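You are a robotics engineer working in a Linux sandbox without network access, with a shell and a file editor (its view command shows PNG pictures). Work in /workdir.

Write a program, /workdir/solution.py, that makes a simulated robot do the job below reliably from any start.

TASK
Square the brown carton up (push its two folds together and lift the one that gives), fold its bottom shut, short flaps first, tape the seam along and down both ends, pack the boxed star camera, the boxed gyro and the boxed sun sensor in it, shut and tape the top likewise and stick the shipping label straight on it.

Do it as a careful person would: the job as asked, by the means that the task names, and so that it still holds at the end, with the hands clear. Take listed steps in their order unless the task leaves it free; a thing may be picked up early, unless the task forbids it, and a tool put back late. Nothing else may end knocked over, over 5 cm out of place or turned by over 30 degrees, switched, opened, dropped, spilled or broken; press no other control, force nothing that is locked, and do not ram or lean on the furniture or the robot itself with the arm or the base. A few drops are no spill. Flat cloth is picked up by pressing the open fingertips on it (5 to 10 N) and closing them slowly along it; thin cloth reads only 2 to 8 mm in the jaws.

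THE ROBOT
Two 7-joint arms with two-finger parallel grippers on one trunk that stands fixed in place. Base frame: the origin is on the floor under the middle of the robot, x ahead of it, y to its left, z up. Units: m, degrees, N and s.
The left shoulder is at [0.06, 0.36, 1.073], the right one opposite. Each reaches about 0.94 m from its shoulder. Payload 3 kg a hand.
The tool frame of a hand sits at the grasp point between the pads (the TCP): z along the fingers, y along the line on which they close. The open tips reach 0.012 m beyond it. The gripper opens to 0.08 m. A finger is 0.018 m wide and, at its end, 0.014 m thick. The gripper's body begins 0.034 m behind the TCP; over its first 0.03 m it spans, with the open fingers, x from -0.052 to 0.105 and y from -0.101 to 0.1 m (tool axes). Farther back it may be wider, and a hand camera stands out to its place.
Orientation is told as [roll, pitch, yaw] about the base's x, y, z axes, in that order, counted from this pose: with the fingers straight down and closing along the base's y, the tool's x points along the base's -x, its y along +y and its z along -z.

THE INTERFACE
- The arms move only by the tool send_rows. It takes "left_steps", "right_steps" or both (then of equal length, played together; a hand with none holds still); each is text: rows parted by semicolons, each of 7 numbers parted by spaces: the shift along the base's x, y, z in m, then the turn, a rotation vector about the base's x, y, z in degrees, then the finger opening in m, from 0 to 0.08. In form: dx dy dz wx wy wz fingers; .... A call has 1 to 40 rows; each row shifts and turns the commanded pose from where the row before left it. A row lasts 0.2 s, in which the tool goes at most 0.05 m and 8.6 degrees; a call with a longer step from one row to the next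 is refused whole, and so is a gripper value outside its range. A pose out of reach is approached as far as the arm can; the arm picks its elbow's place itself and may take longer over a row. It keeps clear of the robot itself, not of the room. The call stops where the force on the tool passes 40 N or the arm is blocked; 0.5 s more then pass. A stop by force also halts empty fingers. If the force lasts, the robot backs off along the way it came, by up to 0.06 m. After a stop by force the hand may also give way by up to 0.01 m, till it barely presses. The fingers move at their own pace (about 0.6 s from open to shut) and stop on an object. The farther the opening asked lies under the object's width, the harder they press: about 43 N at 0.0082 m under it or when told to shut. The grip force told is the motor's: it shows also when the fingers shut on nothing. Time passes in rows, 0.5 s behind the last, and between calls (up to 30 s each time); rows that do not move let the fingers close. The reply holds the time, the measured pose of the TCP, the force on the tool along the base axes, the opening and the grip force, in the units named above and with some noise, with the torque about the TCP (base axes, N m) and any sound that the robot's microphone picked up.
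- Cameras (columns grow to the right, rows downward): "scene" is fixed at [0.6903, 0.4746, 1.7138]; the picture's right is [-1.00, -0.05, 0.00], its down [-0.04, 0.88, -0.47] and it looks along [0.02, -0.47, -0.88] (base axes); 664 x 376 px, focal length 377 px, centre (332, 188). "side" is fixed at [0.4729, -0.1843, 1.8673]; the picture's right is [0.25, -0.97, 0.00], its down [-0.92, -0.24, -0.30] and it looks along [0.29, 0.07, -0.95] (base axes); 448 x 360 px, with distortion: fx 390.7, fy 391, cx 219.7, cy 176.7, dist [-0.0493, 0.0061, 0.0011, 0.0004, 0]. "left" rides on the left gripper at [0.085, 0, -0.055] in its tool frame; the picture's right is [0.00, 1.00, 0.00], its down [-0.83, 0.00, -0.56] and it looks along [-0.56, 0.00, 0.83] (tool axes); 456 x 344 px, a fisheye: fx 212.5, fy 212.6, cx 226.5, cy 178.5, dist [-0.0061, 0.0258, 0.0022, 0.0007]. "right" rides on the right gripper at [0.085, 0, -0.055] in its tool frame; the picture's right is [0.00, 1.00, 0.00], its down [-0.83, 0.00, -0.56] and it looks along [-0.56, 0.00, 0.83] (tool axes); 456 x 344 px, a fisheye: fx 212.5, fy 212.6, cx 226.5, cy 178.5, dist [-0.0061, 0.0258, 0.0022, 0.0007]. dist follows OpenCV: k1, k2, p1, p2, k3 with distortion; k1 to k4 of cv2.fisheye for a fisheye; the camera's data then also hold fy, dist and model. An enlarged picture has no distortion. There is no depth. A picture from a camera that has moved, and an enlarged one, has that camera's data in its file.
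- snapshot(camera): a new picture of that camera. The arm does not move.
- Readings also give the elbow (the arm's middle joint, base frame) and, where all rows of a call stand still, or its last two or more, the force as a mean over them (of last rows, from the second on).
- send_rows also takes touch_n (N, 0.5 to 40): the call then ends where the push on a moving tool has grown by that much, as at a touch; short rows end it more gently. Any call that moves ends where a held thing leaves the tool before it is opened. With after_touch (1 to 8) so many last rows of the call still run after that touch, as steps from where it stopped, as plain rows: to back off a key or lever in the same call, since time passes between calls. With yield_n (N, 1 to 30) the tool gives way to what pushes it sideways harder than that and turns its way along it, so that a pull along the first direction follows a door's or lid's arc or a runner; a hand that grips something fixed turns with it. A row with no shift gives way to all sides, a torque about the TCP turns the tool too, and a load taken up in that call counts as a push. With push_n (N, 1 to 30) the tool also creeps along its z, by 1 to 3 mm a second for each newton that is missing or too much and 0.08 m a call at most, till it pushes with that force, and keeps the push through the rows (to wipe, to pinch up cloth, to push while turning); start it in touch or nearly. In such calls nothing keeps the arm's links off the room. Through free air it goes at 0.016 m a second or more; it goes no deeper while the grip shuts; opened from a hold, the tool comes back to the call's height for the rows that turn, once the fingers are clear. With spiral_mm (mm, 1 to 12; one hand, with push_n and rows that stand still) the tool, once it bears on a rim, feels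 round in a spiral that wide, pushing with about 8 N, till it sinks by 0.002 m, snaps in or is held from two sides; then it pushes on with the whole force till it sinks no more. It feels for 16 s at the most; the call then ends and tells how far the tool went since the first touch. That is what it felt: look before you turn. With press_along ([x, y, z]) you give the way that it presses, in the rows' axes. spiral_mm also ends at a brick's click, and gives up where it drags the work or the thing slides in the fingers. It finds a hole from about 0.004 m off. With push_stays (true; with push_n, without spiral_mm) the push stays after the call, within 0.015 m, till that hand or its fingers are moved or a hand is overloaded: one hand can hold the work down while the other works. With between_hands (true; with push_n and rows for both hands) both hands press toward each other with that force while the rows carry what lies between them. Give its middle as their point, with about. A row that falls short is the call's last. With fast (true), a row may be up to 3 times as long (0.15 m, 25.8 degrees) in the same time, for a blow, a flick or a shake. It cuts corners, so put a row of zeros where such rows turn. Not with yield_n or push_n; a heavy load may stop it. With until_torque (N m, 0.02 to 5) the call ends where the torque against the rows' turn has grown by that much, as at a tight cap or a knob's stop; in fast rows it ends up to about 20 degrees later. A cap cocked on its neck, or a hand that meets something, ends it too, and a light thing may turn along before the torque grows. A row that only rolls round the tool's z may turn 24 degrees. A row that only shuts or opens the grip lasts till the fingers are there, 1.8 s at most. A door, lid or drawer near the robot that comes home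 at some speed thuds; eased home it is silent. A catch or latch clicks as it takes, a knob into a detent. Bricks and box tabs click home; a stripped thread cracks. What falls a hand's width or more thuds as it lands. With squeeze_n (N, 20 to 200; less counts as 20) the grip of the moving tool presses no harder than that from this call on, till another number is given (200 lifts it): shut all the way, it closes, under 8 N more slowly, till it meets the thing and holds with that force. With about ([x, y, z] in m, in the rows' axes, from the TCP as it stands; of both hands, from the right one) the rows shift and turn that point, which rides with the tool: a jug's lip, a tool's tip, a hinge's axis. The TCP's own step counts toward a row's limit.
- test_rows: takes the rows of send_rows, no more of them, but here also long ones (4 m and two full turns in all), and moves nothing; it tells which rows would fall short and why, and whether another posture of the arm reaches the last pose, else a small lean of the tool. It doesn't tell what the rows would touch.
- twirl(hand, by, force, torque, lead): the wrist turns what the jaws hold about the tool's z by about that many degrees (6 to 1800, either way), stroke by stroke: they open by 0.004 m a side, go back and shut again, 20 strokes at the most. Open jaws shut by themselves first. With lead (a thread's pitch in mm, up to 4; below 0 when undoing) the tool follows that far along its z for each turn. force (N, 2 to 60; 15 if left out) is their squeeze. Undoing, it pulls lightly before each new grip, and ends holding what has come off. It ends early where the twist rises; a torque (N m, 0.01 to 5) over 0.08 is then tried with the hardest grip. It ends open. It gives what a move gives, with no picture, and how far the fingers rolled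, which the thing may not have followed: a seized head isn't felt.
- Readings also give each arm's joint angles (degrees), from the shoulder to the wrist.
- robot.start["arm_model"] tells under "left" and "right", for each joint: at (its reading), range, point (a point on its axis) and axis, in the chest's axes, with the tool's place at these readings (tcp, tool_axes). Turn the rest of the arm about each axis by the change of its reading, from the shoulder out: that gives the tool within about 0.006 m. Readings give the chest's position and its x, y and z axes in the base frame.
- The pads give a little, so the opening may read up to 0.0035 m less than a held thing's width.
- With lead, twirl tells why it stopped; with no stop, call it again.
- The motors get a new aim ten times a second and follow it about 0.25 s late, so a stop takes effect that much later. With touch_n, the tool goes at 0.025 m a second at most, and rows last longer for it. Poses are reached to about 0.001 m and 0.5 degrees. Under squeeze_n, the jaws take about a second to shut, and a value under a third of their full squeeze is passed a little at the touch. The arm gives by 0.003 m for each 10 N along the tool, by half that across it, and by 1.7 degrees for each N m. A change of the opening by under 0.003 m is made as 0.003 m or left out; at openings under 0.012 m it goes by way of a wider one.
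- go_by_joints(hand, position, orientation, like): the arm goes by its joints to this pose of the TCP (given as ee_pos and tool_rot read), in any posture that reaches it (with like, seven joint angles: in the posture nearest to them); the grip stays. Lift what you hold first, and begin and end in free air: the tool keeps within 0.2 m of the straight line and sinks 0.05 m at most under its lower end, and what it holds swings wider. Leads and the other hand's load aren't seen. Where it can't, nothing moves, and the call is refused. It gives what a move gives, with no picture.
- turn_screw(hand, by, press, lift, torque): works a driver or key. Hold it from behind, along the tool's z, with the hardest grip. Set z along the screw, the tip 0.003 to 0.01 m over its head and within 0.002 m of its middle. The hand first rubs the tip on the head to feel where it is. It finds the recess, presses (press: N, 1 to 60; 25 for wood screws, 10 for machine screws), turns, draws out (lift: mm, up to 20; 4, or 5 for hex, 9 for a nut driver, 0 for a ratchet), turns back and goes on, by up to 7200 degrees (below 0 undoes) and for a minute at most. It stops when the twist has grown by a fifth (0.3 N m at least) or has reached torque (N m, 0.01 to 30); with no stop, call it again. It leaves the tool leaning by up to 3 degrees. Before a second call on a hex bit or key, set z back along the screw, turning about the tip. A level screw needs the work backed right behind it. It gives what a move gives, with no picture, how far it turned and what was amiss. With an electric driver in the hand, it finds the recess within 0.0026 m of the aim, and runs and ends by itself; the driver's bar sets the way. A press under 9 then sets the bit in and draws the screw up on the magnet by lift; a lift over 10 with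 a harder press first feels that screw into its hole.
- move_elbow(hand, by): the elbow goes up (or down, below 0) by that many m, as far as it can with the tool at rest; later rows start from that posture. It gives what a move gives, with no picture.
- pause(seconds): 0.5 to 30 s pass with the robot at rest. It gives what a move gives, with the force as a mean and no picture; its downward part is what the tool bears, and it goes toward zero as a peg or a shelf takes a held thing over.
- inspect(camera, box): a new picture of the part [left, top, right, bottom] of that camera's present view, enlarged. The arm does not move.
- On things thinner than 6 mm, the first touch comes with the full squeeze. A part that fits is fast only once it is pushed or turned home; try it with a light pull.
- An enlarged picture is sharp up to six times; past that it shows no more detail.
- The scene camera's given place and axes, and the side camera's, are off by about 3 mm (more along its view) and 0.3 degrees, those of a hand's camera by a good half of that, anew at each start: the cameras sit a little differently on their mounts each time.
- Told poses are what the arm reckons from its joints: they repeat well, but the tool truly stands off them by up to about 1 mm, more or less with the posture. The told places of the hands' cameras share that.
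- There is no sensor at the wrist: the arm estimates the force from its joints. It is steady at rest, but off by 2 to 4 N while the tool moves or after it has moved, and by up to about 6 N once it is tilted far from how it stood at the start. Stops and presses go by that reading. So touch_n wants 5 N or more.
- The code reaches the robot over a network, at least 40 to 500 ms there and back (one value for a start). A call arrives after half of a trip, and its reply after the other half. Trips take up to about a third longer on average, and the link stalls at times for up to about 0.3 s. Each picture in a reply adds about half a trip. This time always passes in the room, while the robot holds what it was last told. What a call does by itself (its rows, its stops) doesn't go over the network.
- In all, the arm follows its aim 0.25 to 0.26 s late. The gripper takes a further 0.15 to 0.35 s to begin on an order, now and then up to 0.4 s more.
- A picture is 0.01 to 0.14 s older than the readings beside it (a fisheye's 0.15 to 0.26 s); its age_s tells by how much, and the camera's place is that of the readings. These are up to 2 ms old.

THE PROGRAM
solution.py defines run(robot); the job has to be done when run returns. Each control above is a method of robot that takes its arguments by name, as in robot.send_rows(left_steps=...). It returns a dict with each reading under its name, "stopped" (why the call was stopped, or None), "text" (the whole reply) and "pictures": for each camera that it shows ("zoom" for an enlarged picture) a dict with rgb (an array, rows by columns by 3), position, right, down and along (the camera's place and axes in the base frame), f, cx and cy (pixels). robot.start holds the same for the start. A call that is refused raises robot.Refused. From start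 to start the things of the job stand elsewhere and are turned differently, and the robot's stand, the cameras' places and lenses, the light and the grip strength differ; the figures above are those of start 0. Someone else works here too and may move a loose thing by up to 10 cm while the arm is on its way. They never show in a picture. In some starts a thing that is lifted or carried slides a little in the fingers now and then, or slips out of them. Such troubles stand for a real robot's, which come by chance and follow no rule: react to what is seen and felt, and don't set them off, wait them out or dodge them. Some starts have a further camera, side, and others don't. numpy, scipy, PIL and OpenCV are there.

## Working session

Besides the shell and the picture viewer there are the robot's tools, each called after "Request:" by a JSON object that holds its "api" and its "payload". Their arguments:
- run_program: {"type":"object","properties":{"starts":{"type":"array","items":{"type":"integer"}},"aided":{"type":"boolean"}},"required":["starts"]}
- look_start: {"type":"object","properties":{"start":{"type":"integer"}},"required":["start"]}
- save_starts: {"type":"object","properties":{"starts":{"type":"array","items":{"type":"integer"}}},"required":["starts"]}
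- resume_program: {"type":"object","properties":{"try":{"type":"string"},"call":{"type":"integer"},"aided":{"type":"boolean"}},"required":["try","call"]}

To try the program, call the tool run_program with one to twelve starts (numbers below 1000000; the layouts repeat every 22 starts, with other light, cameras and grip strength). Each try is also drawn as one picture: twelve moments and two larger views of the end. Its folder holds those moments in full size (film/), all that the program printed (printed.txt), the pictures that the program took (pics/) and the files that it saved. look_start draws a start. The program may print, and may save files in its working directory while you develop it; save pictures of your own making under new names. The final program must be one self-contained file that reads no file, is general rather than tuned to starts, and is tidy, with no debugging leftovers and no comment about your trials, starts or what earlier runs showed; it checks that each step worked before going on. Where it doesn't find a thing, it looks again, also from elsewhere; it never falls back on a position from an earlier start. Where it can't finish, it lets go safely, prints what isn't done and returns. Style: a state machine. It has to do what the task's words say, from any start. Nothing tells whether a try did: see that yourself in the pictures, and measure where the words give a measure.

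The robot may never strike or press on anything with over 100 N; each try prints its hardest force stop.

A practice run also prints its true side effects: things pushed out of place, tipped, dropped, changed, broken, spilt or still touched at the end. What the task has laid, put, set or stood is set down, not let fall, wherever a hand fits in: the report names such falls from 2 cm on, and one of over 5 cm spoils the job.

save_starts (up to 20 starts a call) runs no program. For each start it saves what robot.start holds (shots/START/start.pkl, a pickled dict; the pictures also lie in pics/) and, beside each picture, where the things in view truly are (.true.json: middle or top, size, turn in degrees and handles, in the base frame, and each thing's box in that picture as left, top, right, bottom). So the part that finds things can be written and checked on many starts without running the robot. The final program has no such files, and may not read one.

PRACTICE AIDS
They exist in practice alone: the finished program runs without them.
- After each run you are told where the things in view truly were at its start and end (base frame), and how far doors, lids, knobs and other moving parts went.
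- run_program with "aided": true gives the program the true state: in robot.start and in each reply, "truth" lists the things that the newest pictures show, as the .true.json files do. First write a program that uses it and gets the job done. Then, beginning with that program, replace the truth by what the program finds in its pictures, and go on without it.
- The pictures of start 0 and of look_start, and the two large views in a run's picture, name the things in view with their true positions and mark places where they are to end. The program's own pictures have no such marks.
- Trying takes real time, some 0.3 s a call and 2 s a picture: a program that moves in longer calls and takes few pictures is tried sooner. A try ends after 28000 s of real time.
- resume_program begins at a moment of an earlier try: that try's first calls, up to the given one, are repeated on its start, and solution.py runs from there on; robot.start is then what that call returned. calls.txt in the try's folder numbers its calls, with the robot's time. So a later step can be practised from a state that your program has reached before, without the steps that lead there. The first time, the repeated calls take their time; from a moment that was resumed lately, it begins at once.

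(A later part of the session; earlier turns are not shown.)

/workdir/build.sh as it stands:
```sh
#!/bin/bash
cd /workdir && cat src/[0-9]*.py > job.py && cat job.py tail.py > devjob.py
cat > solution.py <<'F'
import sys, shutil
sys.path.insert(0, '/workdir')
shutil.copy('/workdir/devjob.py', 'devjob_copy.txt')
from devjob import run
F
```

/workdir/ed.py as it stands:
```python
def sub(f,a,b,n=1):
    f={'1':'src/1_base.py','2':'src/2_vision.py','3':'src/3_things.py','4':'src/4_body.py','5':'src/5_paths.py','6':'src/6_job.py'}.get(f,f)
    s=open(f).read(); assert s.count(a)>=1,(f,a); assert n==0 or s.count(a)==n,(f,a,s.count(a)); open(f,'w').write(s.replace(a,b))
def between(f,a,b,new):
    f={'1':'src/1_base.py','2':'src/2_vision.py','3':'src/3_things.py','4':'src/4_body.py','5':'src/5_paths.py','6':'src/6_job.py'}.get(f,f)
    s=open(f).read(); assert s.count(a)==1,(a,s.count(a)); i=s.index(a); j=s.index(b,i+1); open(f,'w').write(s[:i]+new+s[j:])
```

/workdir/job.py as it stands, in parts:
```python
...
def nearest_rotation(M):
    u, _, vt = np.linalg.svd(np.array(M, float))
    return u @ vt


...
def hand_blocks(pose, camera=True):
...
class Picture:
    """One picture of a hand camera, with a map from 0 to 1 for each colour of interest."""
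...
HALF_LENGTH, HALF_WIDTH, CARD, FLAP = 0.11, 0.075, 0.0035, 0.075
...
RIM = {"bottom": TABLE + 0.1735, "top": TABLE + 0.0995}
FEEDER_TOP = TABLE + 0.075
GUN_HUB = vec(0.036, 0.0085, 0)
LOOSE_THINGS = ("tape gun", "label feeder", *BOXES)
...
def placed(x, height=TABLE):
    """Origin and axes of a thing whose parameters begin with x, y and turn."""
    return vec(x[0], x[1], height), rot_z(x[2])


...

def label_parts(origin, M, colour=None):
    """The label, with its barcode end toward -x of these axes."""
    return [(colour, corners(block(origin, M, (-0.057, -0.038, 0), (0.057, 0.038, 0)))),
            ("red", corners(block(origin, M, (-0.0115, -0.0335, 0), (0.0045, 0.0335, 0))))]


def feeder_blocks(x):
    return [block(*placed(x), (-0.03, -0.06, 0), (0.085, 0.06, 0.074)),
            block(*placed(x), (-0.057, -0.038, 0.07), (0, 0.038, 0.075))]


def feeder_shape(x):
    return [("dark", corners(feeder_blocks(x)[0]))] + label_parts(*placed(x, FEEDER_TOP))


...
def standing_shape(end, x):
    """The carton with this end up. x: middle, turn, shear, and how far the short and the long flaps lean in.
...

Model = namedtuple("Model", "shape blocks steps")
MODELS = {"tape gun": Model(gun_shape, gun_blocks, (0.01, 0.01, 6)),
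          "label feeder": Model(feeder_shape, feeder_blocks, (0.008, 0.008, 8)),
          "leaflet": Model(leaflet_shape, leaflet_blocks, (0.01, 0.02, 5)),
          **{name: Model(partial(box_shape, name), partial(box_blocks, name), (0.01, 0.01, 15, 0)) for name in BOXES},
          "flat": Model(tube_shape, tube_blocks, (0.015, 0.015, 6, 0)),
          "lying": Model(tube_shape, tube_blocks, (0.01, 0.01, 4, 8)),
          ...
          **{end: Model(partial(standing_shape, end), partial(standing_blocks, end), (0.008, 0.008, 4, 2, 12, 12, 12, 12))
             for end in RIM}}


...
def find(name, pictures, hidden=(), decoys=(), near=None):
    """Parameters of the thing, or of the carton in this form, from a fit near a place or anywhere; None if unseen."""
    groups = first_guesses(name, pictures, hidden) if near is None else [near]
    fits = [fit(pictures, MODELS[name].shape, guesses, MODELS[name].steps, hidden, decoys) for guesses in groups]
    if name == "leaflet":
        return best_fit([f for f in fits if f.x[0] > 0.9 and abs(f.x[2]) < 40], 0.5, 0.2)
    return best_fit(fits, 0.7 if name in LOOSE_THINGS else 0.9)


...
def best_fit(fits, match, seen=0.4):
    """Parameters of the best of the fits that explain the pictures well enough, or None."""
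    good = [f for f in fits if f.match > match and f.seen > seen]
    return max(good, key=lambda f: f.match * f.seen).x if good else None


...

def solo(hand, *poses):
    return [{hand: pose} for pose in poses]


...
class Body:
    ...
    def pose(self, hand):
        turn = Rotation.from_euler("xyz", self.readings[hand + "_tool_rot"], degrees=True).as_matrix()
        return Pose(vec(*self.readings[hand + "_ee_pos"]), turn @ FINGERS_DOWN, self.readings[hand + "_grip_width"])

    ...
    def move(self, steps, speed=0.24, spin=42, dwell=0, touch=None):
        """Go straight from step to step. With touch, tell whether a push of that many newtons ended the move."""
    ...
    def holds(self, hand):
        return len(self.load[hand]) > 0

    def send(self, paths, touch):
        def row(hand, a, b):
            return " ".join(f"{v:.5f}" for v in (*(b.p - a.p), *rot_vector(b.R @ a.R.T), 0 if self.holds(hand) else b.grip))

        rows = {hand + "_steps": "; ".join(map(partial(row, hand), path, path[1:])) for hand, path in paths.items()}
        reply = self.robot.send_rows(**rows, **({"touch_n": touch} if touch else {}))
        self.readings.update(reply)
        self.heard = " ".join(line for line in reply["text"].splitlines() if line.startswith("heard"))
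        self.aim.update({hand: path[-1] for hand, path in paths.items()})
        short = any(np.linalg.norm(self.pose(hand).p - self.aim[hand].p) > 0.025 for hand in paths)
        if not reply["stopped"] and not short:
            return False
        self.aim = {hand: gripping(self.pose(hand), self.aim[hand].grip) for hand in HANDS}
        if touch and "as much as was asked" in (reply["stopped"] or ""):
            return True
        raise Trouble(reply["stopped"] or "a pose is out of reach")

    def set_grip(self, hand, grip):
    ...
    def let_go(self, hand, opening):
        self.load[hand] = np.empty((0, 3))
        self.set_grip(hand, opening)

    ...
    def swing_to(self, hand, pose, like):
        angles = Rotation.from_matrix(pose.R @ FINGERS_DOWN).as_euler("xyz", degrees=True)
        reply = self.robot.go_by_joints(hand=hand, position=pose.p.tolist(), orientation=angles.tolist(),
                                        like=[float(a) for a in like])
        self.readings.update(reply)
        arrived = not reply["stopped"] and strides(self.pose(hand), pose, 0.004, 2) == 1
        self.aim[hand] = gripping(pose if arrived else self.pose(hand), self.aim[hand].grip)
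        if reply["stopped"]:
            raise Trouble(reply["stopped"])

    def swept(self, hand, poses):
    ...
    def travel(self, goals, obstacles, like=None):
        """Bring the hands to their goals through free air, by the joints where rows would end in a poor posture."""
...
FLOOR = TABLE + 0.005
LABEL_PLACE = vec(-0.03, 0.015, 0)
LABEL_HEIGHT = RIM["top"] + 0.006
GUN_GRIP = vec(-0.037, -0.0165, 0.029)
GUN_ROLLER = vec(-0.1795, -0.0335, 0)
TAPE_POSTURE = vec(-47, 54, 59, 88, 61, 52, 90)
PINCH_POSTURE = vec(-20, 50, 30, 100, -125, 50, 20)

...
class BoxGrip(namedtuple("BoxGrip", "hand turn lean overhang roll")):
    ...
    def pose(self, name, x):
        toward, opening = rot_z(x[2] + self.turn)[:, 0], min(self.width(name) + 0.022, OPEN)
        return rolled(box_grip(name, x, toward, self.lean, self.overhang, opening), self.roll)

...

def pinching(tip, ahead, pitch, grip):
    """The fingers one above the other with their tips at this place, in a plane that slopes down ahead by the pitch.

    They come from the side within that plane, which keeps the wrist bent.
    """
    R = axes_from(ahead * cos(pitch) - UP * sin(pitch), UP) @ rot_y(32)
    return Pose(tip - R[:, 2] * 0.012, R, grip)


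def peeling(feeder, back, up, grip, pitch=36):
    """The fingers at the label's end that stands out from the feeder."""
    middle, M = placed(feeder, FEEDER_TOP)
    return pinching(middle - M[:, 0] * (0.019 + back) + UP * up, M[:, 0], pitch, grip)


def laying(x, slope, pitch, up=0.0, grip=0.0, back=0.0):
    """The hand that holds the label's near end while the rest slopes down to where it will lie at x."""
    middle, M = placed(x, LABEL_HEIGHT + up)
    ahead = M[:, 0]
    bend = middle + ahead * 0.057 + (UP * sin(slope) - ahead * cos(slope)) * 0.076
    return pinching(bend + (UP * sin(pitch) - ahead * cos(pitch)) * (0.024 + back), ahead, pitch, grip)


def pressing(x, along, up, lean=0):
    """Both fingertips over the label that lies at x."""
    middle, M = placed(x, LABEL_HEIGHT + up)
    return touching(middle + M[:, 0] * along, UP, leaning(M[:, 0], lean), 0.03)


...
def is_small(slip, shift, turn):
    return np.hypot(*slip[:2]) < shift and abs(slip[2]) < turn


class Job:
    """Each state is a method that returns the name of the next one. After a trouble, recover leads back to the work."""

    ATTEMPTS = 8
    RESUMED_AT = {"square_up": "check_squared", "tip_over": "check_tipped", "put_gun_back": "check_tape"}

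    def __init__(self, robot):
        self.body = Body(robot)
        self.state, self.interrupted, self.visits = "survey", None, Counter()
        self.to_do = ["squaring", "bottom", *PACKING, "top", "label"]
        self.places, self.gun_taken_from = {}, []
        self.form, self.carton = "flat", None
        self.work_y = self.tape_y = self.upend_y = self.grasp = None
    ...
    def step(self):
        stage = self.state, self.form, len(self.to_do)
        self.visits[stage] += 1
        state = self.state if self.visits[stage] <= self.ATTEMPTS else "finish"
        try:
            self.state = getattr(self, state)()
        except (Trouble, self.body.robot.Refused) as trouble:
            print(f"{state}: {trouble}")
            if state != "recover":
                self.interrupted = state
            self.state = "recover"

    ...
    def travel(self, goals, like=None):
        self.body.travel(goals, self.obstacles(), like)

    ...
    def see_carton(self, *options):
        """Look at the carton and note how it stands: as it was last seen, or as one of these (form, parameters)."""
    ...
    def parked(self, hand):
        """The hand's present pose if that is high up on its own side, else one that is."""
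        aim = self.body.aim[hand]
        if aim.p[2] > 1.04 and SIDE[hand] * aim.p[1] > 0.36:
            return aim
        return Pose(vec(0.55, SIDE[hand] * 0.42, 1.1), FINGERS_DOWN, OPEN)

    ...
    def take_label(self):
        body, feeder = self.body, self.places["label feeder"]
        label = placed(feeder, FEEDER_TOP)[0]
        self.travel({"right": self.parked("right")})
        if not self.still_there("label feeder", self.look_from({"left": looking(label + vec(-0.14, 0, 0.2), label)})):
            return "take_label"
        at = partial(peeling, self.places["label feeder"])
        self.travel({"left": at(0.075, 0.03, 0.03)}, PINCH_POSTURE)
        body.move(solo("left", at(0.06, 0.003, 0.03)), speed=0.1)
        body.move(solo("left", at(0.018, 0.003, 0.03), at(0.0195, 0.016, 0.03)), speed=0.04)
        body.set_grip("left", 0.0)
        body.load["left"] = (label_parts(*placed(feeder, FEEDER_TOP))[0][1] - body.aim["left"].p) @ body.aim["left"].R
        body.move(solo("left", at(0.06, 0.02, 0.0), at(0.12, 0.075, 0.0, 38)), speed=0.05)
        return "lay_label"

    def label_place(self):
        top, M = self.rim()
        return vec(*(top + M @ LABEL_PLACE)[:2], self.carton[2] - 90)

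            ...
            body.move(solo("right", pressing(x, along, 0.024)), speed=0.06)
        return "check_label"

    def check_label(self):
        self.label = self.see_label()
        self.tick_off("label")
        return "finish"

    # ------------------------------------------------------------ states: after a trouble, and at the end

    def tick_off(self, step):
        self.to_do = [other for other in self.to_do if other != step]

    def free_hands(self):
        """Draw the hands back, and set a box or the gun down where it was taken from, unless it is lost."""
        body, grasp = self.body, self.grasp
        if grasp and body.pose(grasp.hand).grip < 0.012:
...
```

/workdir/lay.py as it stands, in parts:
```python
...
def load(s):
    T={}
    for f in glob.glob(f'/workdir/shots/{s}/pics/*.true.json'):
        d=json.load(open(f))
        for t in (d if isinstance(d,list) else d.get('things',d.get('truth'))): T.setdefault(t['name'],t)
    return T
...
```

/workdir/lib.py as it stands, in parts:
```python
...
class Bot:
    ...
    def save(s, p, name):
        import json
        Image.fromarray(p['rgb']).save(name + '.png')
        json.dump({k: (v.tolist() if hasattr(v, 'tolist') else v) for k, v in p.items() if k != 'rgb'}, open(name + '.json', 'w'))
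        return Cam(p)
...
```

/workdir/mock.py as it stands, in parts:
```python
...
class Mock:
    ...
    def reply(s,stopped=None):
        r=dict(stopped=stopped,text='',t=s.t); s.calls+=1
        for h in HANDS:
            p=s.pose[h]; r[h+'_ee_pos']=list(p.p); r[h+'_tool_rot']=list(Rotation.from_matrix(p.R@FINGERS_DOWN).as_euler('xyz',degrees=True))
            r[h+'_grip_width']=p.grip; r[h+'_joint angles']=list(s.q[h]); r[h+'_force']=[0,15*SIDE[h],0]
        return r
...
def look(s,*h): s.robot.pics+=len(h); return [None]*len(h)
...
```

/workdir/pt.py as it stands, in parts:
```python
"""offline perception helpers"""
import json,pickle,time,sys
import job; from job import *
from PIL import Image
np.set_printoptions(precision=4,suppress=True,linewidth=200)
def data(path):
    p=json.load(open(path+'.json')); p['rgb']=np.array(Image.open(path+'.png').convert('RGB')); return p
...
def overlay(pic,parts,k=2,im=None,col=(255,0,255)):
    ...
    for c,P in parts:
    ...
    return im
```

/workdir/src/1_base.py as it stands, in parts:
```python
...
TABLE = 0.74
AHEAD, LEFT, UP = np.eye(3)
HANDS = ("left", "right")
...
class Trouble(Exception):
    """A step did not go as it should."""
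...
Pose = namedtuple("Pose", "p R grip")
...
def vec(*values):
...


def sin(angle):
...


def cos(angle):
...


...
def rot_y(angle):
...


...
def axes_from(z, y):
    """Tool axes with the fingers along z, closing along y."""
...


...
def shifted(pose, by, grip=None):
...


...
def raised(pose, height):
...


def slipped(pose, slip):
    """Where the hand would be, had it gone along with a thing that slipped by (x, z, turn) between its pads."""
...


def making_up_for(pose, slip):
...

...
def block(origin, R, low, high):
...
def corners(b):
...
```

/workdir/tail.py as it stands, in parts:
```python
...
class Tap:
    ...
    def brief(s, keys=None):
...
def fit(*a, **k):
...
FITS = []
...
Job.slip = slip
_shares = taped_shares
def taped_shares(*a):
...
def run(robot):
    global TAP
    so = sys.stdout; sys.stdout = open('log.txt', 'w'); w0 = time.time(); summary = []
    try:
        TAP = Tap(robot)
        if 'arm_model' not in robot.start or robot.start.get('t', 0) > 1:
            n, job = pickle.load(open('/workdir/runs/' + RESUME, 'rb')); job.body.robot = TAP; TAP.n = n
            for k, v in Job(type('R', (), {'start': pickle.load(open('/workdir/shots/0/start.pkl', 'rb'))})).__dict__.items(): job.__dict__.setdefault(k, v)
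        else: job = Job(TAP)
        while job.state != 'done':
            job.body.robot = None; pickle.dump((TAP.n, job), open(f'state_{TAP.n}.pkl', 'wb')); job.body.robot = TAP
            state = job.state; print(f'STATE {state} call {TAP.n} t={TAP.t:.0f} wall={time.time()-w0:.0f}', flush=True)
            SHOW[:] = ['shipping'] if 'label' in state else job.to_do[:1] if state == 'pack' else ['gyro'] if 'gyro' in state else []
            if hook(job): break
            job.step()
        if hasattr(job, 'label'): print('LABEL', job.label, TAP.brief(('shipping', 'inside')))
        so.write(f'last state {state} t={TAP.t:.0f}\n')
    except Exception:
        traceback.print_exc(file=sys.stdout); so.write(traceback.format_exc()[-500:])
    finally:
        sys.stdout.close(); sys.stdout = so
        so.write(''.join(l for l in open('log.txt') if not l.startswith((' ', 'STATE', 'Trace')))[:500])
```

```bash
cd /workdir && cp -r src src_bak3 && grep -n "class Trouble" -A3 src/1_base.py && cat > e.py <<'EOF'
from ed import *
sub('3', '''FEEDER_TOP = TABLE + 0.075
''', '''FEEDER_TOP, LABEL_HEIGHT = TABLE + 0.075, RIM["top"] + 0.006
LABEL_THIRD, LABEL_HALF_WIDTH = 0.038, 0.038
''')
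sub('5', '''LABEL_HEIGHT = RIM["top"] + 0.006
''', '')
between('3', 'def label_parts(', 'def feeder_blocks', '''def label_corners(origin, M):
    """The flat label, with its barcode end toward -x of these axes."""
    half = vec(1.5 * LABEL_THIRD, LABEL_HALF_WIDTH, 0)
    return corners(block(origin, M, -half, half))


''')
sub('3', '''    return [("dark", corners(feeder_blocks(x)[0]))] + label_parts(*placed(x, FEEDER_TOP))
''', '''    label = placed(x, FEEDER_TOP)
    return [("dark", corners(feeder_blocks(x)[0])), (None, label_corners(*label)),
            ("red", corners(block(*label, (-0.0115, -0.0335, 0), (0.0045, 0.0335, 0))))]
''')
sub('3', '''Model = namedtuple(''', '''def label_on(x):
    """Where the label lies on the shut carton. Its place and turn on the top follow the carton's own parameters."""
    middle, M = placed(x)
    return vec(*(middle + M[:, :2] @ x[8:10])[:2], x[2] - 90 + x[10])


def labelled_shape(x):
    return standing_shape("top", x) + [("paper", label_corners(*placed(label_on(x), LABEL_HEIGHT)))]


Model = namedtuple(''')
sub('3', '''             for end in RIM}}
''', '''             for end in RIM},
          "labelled": Model(labelled_shape, partial(standing_blocks, "top"), (0.008, 0.008, 4, 2, 0, 0, 0, 0, 0.01, 0.01, 6))}
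''')
between('5', 'def pinching(', 'def peeling(', '''def pinching(tip, ahead, pitch, grip):
    """The fingers one above the other with their tips at this place, in a plane that slopes down ahead by the pitch.

    They come from the side within that plane, which keeps the wrist bent.
    """
    R = axes_from(ahead * cos(pitch) - UP * sin(pitch), UP) @ rot_y(PINCH_SWING)
    return Pose(tip - R[:, 2] * 0.012, R, grip)


''')
sub('5', '''PINCH_POSTURE = ''', '''PINCH_SWING, PINCH_TO_CREASE = 32, 0.024
PINCH_POSTURE = ''')
sub('5', '''    bend = middle + ahead * 0.057 + (UP * sin(slope) - ahead * cos(slope)) * 0.076
    return pinching(bend + (UP * sin(pitch) - ahead * cos(pitch)) * (0.024 + back), ahead, pitch, grip)
''', '''    crease = middle + (ahead * 1.5 + (UP * sin(slope) - ahead * cos(slope)) * 2) * LABEL_THIRD
    return pinching(crease + (UP * sin(pitch) - ahead * cos(pitch)) * (PINCH_TO_CREASE + back), ahead, pitch, grip)


def held_label_shape(pose, x):
    """The label's two free thirds. x: its slip in the fingers, and how far each third bends up from their plane."""
    held = slipped(pose, x[:3])
    across, up, ahead = (held.R @ rot_y(-PINCH_SWING)).T
    edge = held.p + held.R[:, 2] * 0.012 + ahead * PINCH_TO_CREASE + np.outer((-1, 1), across * LABEL_HALF_WIDTH)
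    parts = []
    for bend in x[3:]:
        before, edge = edge, edge + (ahead * cos(bend) + up * sin(bend)) * LABEL_THIRD
        parts.append(("paper", np.vstack([before, edge])))
    return parts
''')
sub('5', '''LABEL_PLACE = vec(-0.03, 0.015, 0)''', '''LABEL_PLACE = vec(-0.03, 0.01, 0)''')
sub('6', '''        body.load["left"] = (label_parts(*placed(feeder, FEEDER_TOP))[0][1] - body.aim["left"].p) @ body.aim["left"].R
''', '''        body.load["left"] = (label_corners(*placed(feeder, FEEDER_TOP)) - body.aim["left"].p) @ body.aim["left"].R
''')
between('6', '    def label_place(self):', '    # ------------------------------------------------------------ states: after a trouble', '''    def label_slip(self):
        """How the label, whose far end lies on the carton, has slid in the fingers; None if it is not in them."""
        shape = partial(held_label_shape, self.body.pose("left"))
        seen = fit(self.body.look(*HANDS), shape, [(0, 0, turn, 34, 48) for turn in (0, -15, 15)], (0.004, 0.004, 4, 4, 4))
        return seen.x[:3] if seen.match > 0.6 and is_small(seen.x, 0.03, 45) else None

    def lay_label(self):
        """Lay the label's far end on the carton, set it straight, and hold it down while the fingers let go."""
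        body, x, slip = self.body, label_on(np.r_[self.carton, LABEL_PLACE]), np.zeros(3)

        def at(*stage, **how):
            return making_up_for(laying(x, *stage, **how), slip)

        self.travel({"right": shifted(pressing(x, 0.07, 0.07, -35), LEFT * -0.05)})
        body.move(solo("left", raised(body.aim["left"], at(48, 38, 0.04).p[2]), at(48, 38, 0.04)), speed=0.15)
        for tries_left in (2, 1, 0):
            body.move(solo("left", at(48, 38, 0.005), at(30, 43), at(14, 48)), speed=0.03, spin=15)
            seen = self.label_slip()
            if seen is None or is_small(seen - slip, 0.008, 4) or not tries_left:
                break
            body.move(solo("left", at(30, 43), at(48, 38, 0.03)), speed=0.05, spin=20)
            slip = seen
            body.move(solo("left", at(48, 38, 0.03)), speed=0.05, spin=20)
        body.move(solo("right", pressing(x, 0.036, 0.03, -35)), speed=0.1)
        body.move(solo("right", pressing(x, 0.036, -0.006, -35)), speed=0.03, dwell=3)
        body.let_go("left", 0.014)
        body.move(solo("left", at(14, 48, grip=0.02, back=0.03)), speed=0.02)
        body.move(solo("left", at(14, 48, grip=0.02, back=0.08)), speed=0.08)
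        body.move(solo("right", pressing(x, 0.036, 0.06, -35)), speed=0.1)
        return "check_laid"

    def check_laid(self):
        if self.body.holds("left"):
            self.see_carton()
            return "lay_label"
        self.see_carton(("top", self.carton[:8]), ("labelled", np.r_[self.carton[:8], LABEL_PLACE]))
        return "press_label" if self.form == "labelled" else "take_label"

    def press_label(self):
        body, x = self.body, label_on(self.carton)
        self.travel({"left": self.parked("left")})
        self.travel({"right": pressing(x, 0.036, 0.04)})
        for along in (0.036, 0, -0.038):
            body.move(solo("right", pressing(x, along, 0.024)), speed=0.1)
            body.move(solo("right", pressing(x, along, -0.006)), speed=0.03, dwell=5)
            body.move(solo("right", pressing(x, along, 0.024)), speed=0.06)
        return "check_label"

    def check_label(self):
        self.see_carton()
        if abs(self.carton[10]) < 8:
            self.tick_off("label")
        else:
            print("The label sticks askew.")
        return "finish"

''')
sub('6', '''"put_gun_back": "check_tape"}''', '''"put_gun_back": "check_tape",
                  "lay_label": "check_laid"}''')
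sub('6', '''        except (Trouble, self.body.robot.Refused) as trouble:
            print(f"{state}: {trouble}")
''', '''        except (Trouble, self.body.robot.Refused) as trouble:
            print(f"{state}: {trouble}")
            self.visits[stage] += 2 * isinstance(trouble, Knock)
''')
sub('4', '''        raise Trouble(reply["stopped"] or "a pose is out of reach")
''', '''        raise trouble_from(reply["stopped"] or "a pose is out of reach")
''')
sub('4', '''            raise Trouble(reply["stopped"])
''', '''            raise trouble_from(reply["stopped"])
''')
sub('4', '''def solo(hand, *poses):''', '''class Knock(Trouble):
    """An arm has run into something, which is not to be repeated often."""


def trouble_from(stop):
    return Knock(stop) if "limit" in stop or "blocked" in stop else Trouble(stop)


def solo(hand, *poses):''')
EOF
python3 e.py && python3 - <<'EOF'
import re
t=open('/workdir/tail.py').read()
t=t.replace("""        if hasattr(job, 'label'): print('LABEL', job.label, TAP.brief(('shipping', 'inside')))
""","""        if job.form == 'labelled': print('LABEL', job.carton, TAP.brief(('shipping', 'inside')))
""")
t=t.replace("_shares = taped_shares","""_ls = Job.label_slip
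def label_slip(self):
    del FITS[:]; x = _ls(self); print('    slip label', x, FITS, TAP.brief(('shipping',))); return x
Job.label_slip = label_slip
_shares = taped_shares""")
open('/workdir/tail.py','w').write(t)
EOF
./build.sh && cat mock.py | head -80
```

```text
23:class Trouble(Exception):
24-    """A step did not go as it should."""
25-
26-
"""kinematic mock: runs the job with ideal perception, to find bugs and reach problems"""
from pt import *
from q1 import truth_places
import traceback
class Refused(Exception): pass
class Mock:
    Refused=Refused
    def __init__(s,n):
        s.start=pickle.load(open(f'shots/{n}/start.pkl','rb')); s.arm={h:Arm(s.start,h) for h in HANDS}
        s.q={h:np.array(s.start[h+'_joint angles'],float) for h in HANDS}; s.pose={h:pose_of(s.start,h) for h in HANDS}
        s.t=0; s.calls=0; s.joint=0; s.pics=0; s.job=None; s.worst={}; s.wq={}; s.minroom={}
    def reply(s,stopped=None):
        r=dict(stopped=stopped,text='',t=s.t); s.calls+=1
        for h in HANDS:
            p=s.pose[h]; r[h+'_ee_pos']=list(p.p); r[h+'_tool_rot']=list(Rotation.from_matrix(p.R@FINGERS_DOWN).as_euler('xyz',degrees=True))
            r[h+'_grip_width']=p.grip; r[h+'_joint angles']=list(s.q[h]); r[h+'_force']=[0,15*SIDE[h],0]
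        return r
    def send_rows(s,touch_n=None,**k):
        n=0
        for h in HANDS:
            if h+'_steps' not in k: continue
            rows=[list(map(float,r.split())) for r in k[h+'_steps'].split(';')]; n=len(rows); assert n<=40
            P=[]
            for r in rows:
                assert np.linalg.norm(r[:3])<=0.05 and np.linalg.norm(r[3:6])<=8.6 and 0<=r[6]<=0.08,r
                p=s.pose[h]; s.pose[h]=Pose(p.p+r[:3],Rotation.from_rotvec(r[3:6],degrees=True).as_matrix()@p.R,r[6]); P.append(s.pose[h])
                q=s.arm[h].inverse(s.pose[h],s.q[h],ease=1)
                if q is None: print('   !! short',s.job.state,h,s.pose[h].p,s.q[h].round()); q=s.arm[h].posture(s.pose[h]); q=s.q[h] if q is None else q
                s.q[h]=q; key=(s.job.state,h); st=s.arm[h].strain(q)
                if st>s.worst.get(key,0): s.worst[key]=st; s.wq[key]=q.round().astype(int).tolist()
            j=s.job; B=j.blocks(*[n for n in j.places if not(np.linalg.norm(j.places[n][:2]-s.pose[h].p[:2])<0.06)])
            c=clearance(j.body.swept(h,P[::2]),B)
            if VERB and c<0.005 and j.state!='take_label': print('   close',j.state,h,round(c,3),P[0].p,P[-1].p,[n for n in j.places if clearance(j.body.swept(h,P[::2]),j.blocks(n))<0.005])
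            s.minroom[j.state]=min(s.minroom.get(j.state,1),c)
        s.t+=n*0.2+0.9
        if touch_n and touch_n<10:
            return s.reply('the force changed by as much as was asked')
        return s.reply()
    def pause(s,seconds): s.t+=seconds; return s.reply()
    def go_by_joints(s,hand,position,orientation,like):
        p=Pose(np.array(position),Rotation.from_euler('xyz',orientation,degrees=True).as_matrix()@FINGERS_DOWN,s.pose[hand].grip)
        q=s.arm[hand].inverse(p,like,ease=0)
        if q is None: raise Refused('joints')
        path=np.array([s.arm[hand].forward(a)[0] for a in np.linspace(s.q[hand],q,20)]); d=path[-1]-path[0]; u=((path-path[0])@d/(d@d+1e-9)).clip(0,1)
        dev=np.linalg.norm(path-path[0]-np.outer(u,d),axis=1).max(); sink=min(path[0,2],path[-1,2])-path[:,2].min()
        if dev>0.15 or sink>0.035: print('   joints?',s.job.state,hand,s.q[hand].round(),'->',q.round(),round(dev,3),round(sink,3),'low',path[:,2].min().round(3))
        if VERB: print('   joints',s.job.state,hand,s.q[hand].round(),'->',q.round())
        s.q[hand]=q; s.pose[hand]=p; s.t+=4; s.joint+=1; return s.reply()
class MJob(Job):
    def slip(s): s.body.robot.pics+=1; return np.zeros(3)
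    def search(s,*names):
        s.look_from({hand: Pose(place, FINGERS_DOWN, OPEN) for hand, place in SURVEY_PLACES[0].items()})
        s.places.update(s.P); s.carton=s.C
    def still_there(s,n,p): return True
    def fit_carton(s,p,form,x,wide=False): return x
    def see_packed(s,n,p): return None
    def take(s,name,hand,way,pose,width):
        b=s.body; op=b.pose; b.pose=lambda h: op(h)._replace(grip=width); Job.take(s,name,hand,way,pose,width); del b.pose
        s.log.append(f'{name[:4]}:{hand[0]}{round(np.degrees(np.arcsin(pose.R[2,0])))}'+('L' if width>0.072 else '')+('R' if abs(way[-1].R[2,1])>0.1 else ''))
    def put_on_table(s,x,pose): s.log.append('(%.2f %.2f %d)'%tuple(x[:3])); Job.put_on_table(s,x,pose)
    def see_label(s): s.see_carton(); return s.label_place()
def look(s,*h): s.robot.pics+=len(h); return [None]*len(h)
job.Outline=lambda *a: None
job.fit=lambda p,shape,g,*a: Fit(np.array(g[0],float),1,1)
job.taped_shares=lambda *a: [1,1,1]
Body.look=look
VERB=len(sys.argv)==2
LEAF={0:(1.077,-.098,-11),1:(1.03,-.025,6),2:(1.01,.065,-16),3:(1.009,.11,-5),4:(1.038,.091,-11),5:(1.026,.047,-17),6:(1.087,.038,-2),7:(1.044,.109,0),8:(1.069,-.045,1),9:(1.003,-.006,-5),10:(1.091,.058,4),11:(1.09,.04,-1),12:(1.03,.08,-2),16:(1.066,-.049,-10),18:(1.057,.053,-8),20:(1.1,.027,-8),21:(1.096,-.034,1)}
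for n in map(int,sys.argv[1:]):
    r=Mock(n); j=MJob(r); r.job=j; j.P=truth_places(n); j.C=j.P.pop('lying'); j.log=[]
    j.P['tape gun']=j.P.pop('gun'); j.P['label feeder']=j.P.pop('feeder'); j.P['leaflet']=vec(*LEAF.get(n,(1.1,0,0)))
    t0=time.time()
    while j.state!='done':
        st=j.state; t1=time.time(); j.step()
        if VERB: print(st,round(r.t),'cpu',round(time.time()-t1,1),{h[0]:(round(float(r.worst.get((st,h),0)),1),r.wq.get((st,h)) if r.worst.get((st,h),0)>4 else '') for h in HANDS},round(r.minroom.get(st,1),3))
    print(n,'last',st,'y',round(j.work_y,2),round(j.tape_y,2),round(j.upend_y,2),'t',round(r.t),'cpu',round(time.time()-t0),' '.join(j.log),{k:round(v*1000) for k,v in r.minroom.items() if v<0.008})
```

```bash
cd /workdir && sed -i 's/\[(0, 0, turn, 34, 48) for turn/[(0, 0, turn, 20, 48) for turn/' src/6_job.py && sed -i 's/    def see_label(s): s.see_carton(); return s.label_place()/    def label_slip(s): return np.zeros(3)\n    def check_laid(s): s.see_carton(("labelled", np.r_[s.carton[:8], LABEL_PLACE])); return "press_label"/' mock.py && ./build.sh && grep -n "def hand_of" -A8 t21.py && cat > t40.py <<'EOF'
from pt import *
CAM=np.array([0.085,0,-0.055]); 
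def hand_of(d,grip=0):
    ax=nearest_rotation(np.column_stack([d['right'],d['down'],d['along']]))
    T=nearest_rotation(np.column_stack([[0,1,0],[-0.83,0,-0.56],[-0.56,0,0.83]]))
    R=ax@T.T; return Pose(np.array(d['position'])-R@CAM,R,grip)
if __name__=='__main__':
    D='runs/049_start0/pics/'
    n,j=None,None
    w=Picture(data(D+'571_left'),[]).white
    d=data(D+'562_left'); pose=hand_of(d); print(pose.p)
    p=Picture(d,hand_blocks(pose,camera=False),w)
    shape=partial(held_label_shape,pose)
    t=time.time(); f=fit([p],shape,[(0,0,a,20,48) for a in (0,-15,15)],(0.004,0.004,4,4,4)); print(f,time.time()-t)
    ims=[overlay(p,shape(f.x))]
    P=[Picture(data(D+k),hand_blocks(hand_of(data(D+k),0.08),camera=False)) for k in ('571_left','572_right')]
    x=np.r_[0.647,-0.026,72,2,90,90,90,90,LABEL_PLACE]
    t=time.time(); f=fit(P,labelled_shape,[x],MODELS['labelled'].steps); print(f,label_on(f.x),time.time()-t)
    ims+=[overlay(q,labelled_shape(f.x)) for q in P]
    Image.fromarray(np.hstack(ims[:2])).save('v/a.png')
EOF
python3 t40.py
```

```text
3:def hand_of(d,grip):
4-    A=nearest_rotation(np.column_stack([d['right'],d['down'],d['along']])); R=A@CAMERA_AXES.T
5-    return Pose(np.array(d['position'])-R@CAMERA_AT,R,grip)
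6-def gunpics(run):
7-    out=[]
8-    for f in sorted(glob.glob(f'runs/{run}/pics/*_right.json')):
9-        h=hand_of(json.load(open(f)),0.022)
10-        if abs(h.p[2]-0.769)<0.003 and h.R[2,2]<-0.99: out.append(('grip',f[:-5],h))
11-        elif abs(h.R[2,2])<0.1: out.append(('ready',f[:-5],h))
[ 0.5827 -0.0442  0.8886]
Fit(x=array([ 0.0015,  0.0029,  0.    , 20.875 , 48.125 ]), match=np.float64(0.9211731174573402), seen=np.float64(0.5274206150723625)) 0.061567068099975586
Fit(x=array([ 0.6489, -0.027 , 71.5   ,  5.5938, 90.    , 90.    , 90.    , 90.    , -0.0272,  0.02  ,  1.0312]), match=np.float64(0.9354032741239445), seen=np.float64(0.880524762949255)) [  0.6213  -0.0464 -17.4688] 0.17983198165893555
```

View /workdir/v/a.png

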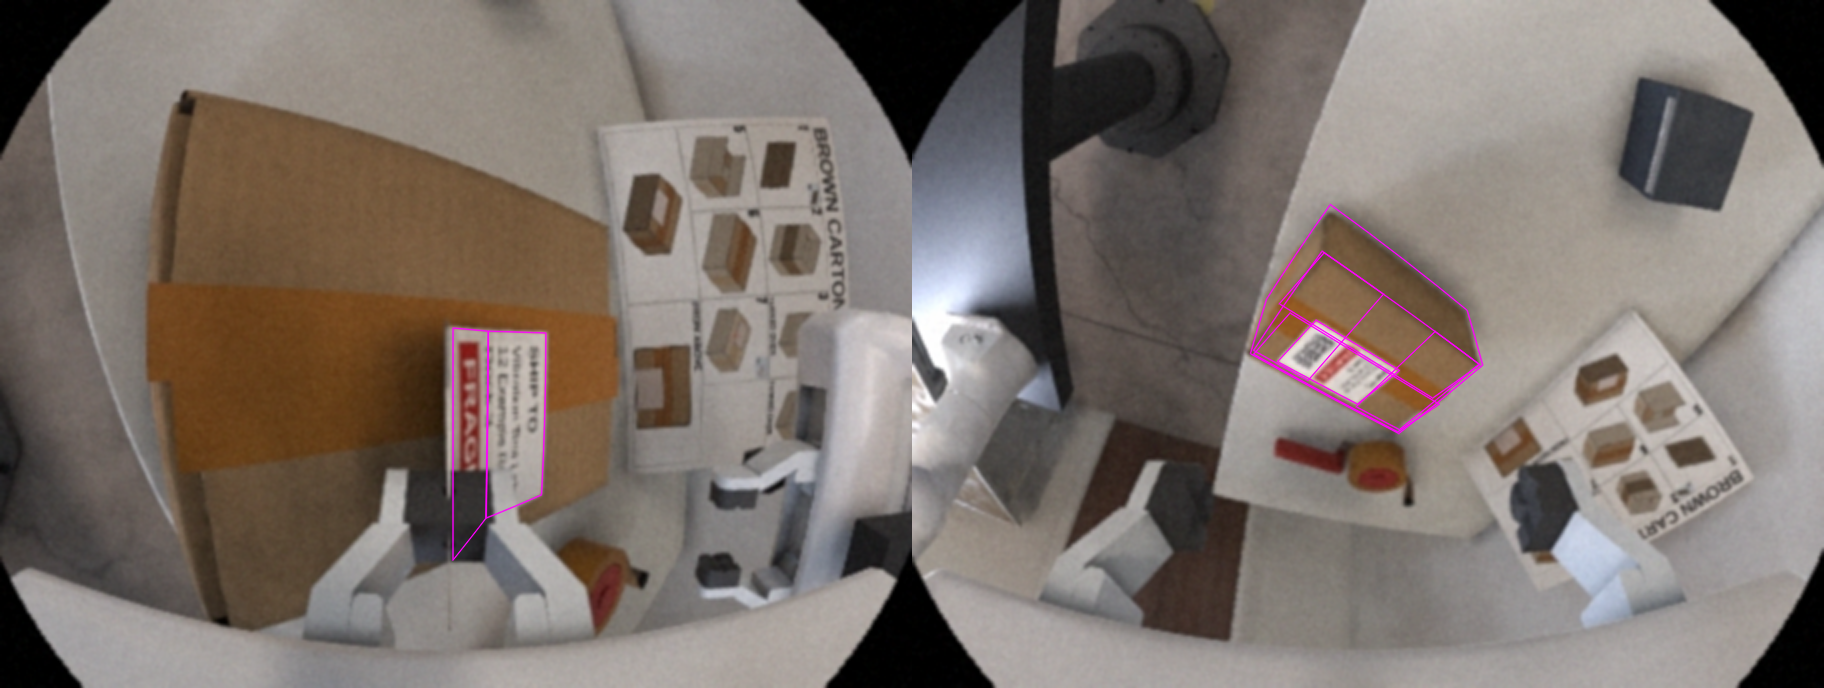

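```bash
cd /workdir && cat > e.py <<'EOF'
from ed import *
sub('3', '''    return best_fit(fits, 0.7 if name in LOOSE_THINGS else 0.9)''', '''    return best_fit(fits, 0.7 if name in LOOSE_THINGS else 0.85 if name == "labelled" else 0.9)''')
sub('6', '''        if abs(self.carton[10]) < 8:
''', '''        if np.all(np.abs(self.carton[8:]) < (HALF_WIDTH - LABEL_HALF_WIDTH + 0.005, HALF_LENGTH - 1.5 * LABEL_THIRD, 8)):
''')
sub('6', '''print("The label sticks askew.")''', '''print("The label sticks askew or over an edge.")''')
EOF
python3 e.py && ./build.sh && cat > cfg.py <<'EOF'
RESUME='048_start0/state_490.pkl'
WATCH=('square_up','tip_over','fold_','spread','drag','tape','label','pack','push_gyro','set_down','take')
def hook(job): return False
_peel = peeling
def peeling(*a): return slipped(_peel(*a), (0.004, 0, 14))
EOF
```

```text
(no output)
```

Request:
{"api": "resume_program", "payload": {"try": "048_start0", "call": 490, "aided": true}}

```text
start 0: the program ran to its end; ended at 1041 s after 54 calls; force stops 0; side effects: none; picture: runs/050_start0/film.png
truly, at the start (base frame, m): brown carton middle [0.746, 0.009, 0.742], turned -93.0 degrees; boxed star camera middle [0.8, -0.554, 0.761], turned -23.0 degrees; brown carton inside top [0.701, 0.011, 0.818], turned -93.0 degrees; boxed gyro middle [0.612, 0.324, 0.76], turned -6.0 degrees; boxed sun sensor middle [0.602, 0.224, 0.756], turned -90.0 degrees; shipping label middle [0.844, 0.329, 0.815], turned -66.0 degrees; brown carton back bottom flap middle [0.65, -0.137, 0.751], turned to 0.0 degrees (shut 90.0, open 0.0); brown carton back wall middle [0.739, -0.141, 0.751], turned to 178.0 degrees (shut 90.0, open 0.0); brown carton front bottom flap middle [0.657, 0.013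, 0.742], turned to 0.0 degrees (shut 90.0, open 0.0); brown carton left bottom flap middle [0.663, 0.048, 0.748], turned to 0.0 degrees (shut 90.0, open 0.0); label feeder middle [0.868, 0.339, 0.777], turned -66.0 degrees; red tape gun middle [0.76, -0.35, 0.769], turned -7.0 degrees; brown carton left wall middle [0.747, 0.044, 0.748], turned to 2.0 degrees (shut 90.0, open 0.0); brown carton back top flap middle [0.828, -0.145, 0.751], turned to 0.0 degrees (shut 90.0, open 0.0)
truly, at the end (base frame, m): brown carton middle [0.626, -0.104, 0.792], turned 162.0 degrees; shipping label middle [0.64, -0.054, 0.845], turned -109.0 degrees; red tape gun middle [0.76, -0.347, 0.769], turned -6.0 degrees; brown carton front top flap middle [0.638, -0.067, 0.843], turned to 90.3 degrees (shut 90.0, open 0.0)
truly, parts that move: brown carton back bottom flap turns from 90 (shut) to 0 (open) degrees: 0 at the start, 0 to 90 on the way, 90 at the end; brown carton back wall turns from 90 (shut) to 0 (open) degrees: 178 at the start, 92.5 to 178 on the way, 92.5 at the end; brown carton front bottom flap turns from 90 (shut) to 0 (open) degrees: 0 at the start, 0 to 90 on the way, 90 at the end; brown carton left bottom flap turns from 90 (shut) to 0 (open) degrees: 0 at the start, 0 to 0 on the way, 0 at the end; brown carton left wall turns from 90 (shut) to 0 (open) degrees: 2 at the start, 2 to 87.5 on the way, 87.5 at the end; brown carton back top flap turns from 90 (shut) to 0 (open) degrees: 0 at the start, 0 to 90.4 on the way, 90.2 at the end; brown carton left top flap turns from 90 (shut) to 0 (open) degrees: 90.7 at the start, 90.7 to 90.7 on the way, 90.7 at the end; brown carton front top flap turns from 90 (shut) to 0 (open) degrees: 90.3 at the start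, 90.3 to 90.3 on the way, 90.3 at the end
last state finish t=1041
LABEL [  0.6476  -0.0271  72.75     3.5312  90.      90.     111.      89.625   -0.0275   0.0006  -1.5   ] truth: shipping label [0.64, -0.054, 0.845] y-109.0 t0
```

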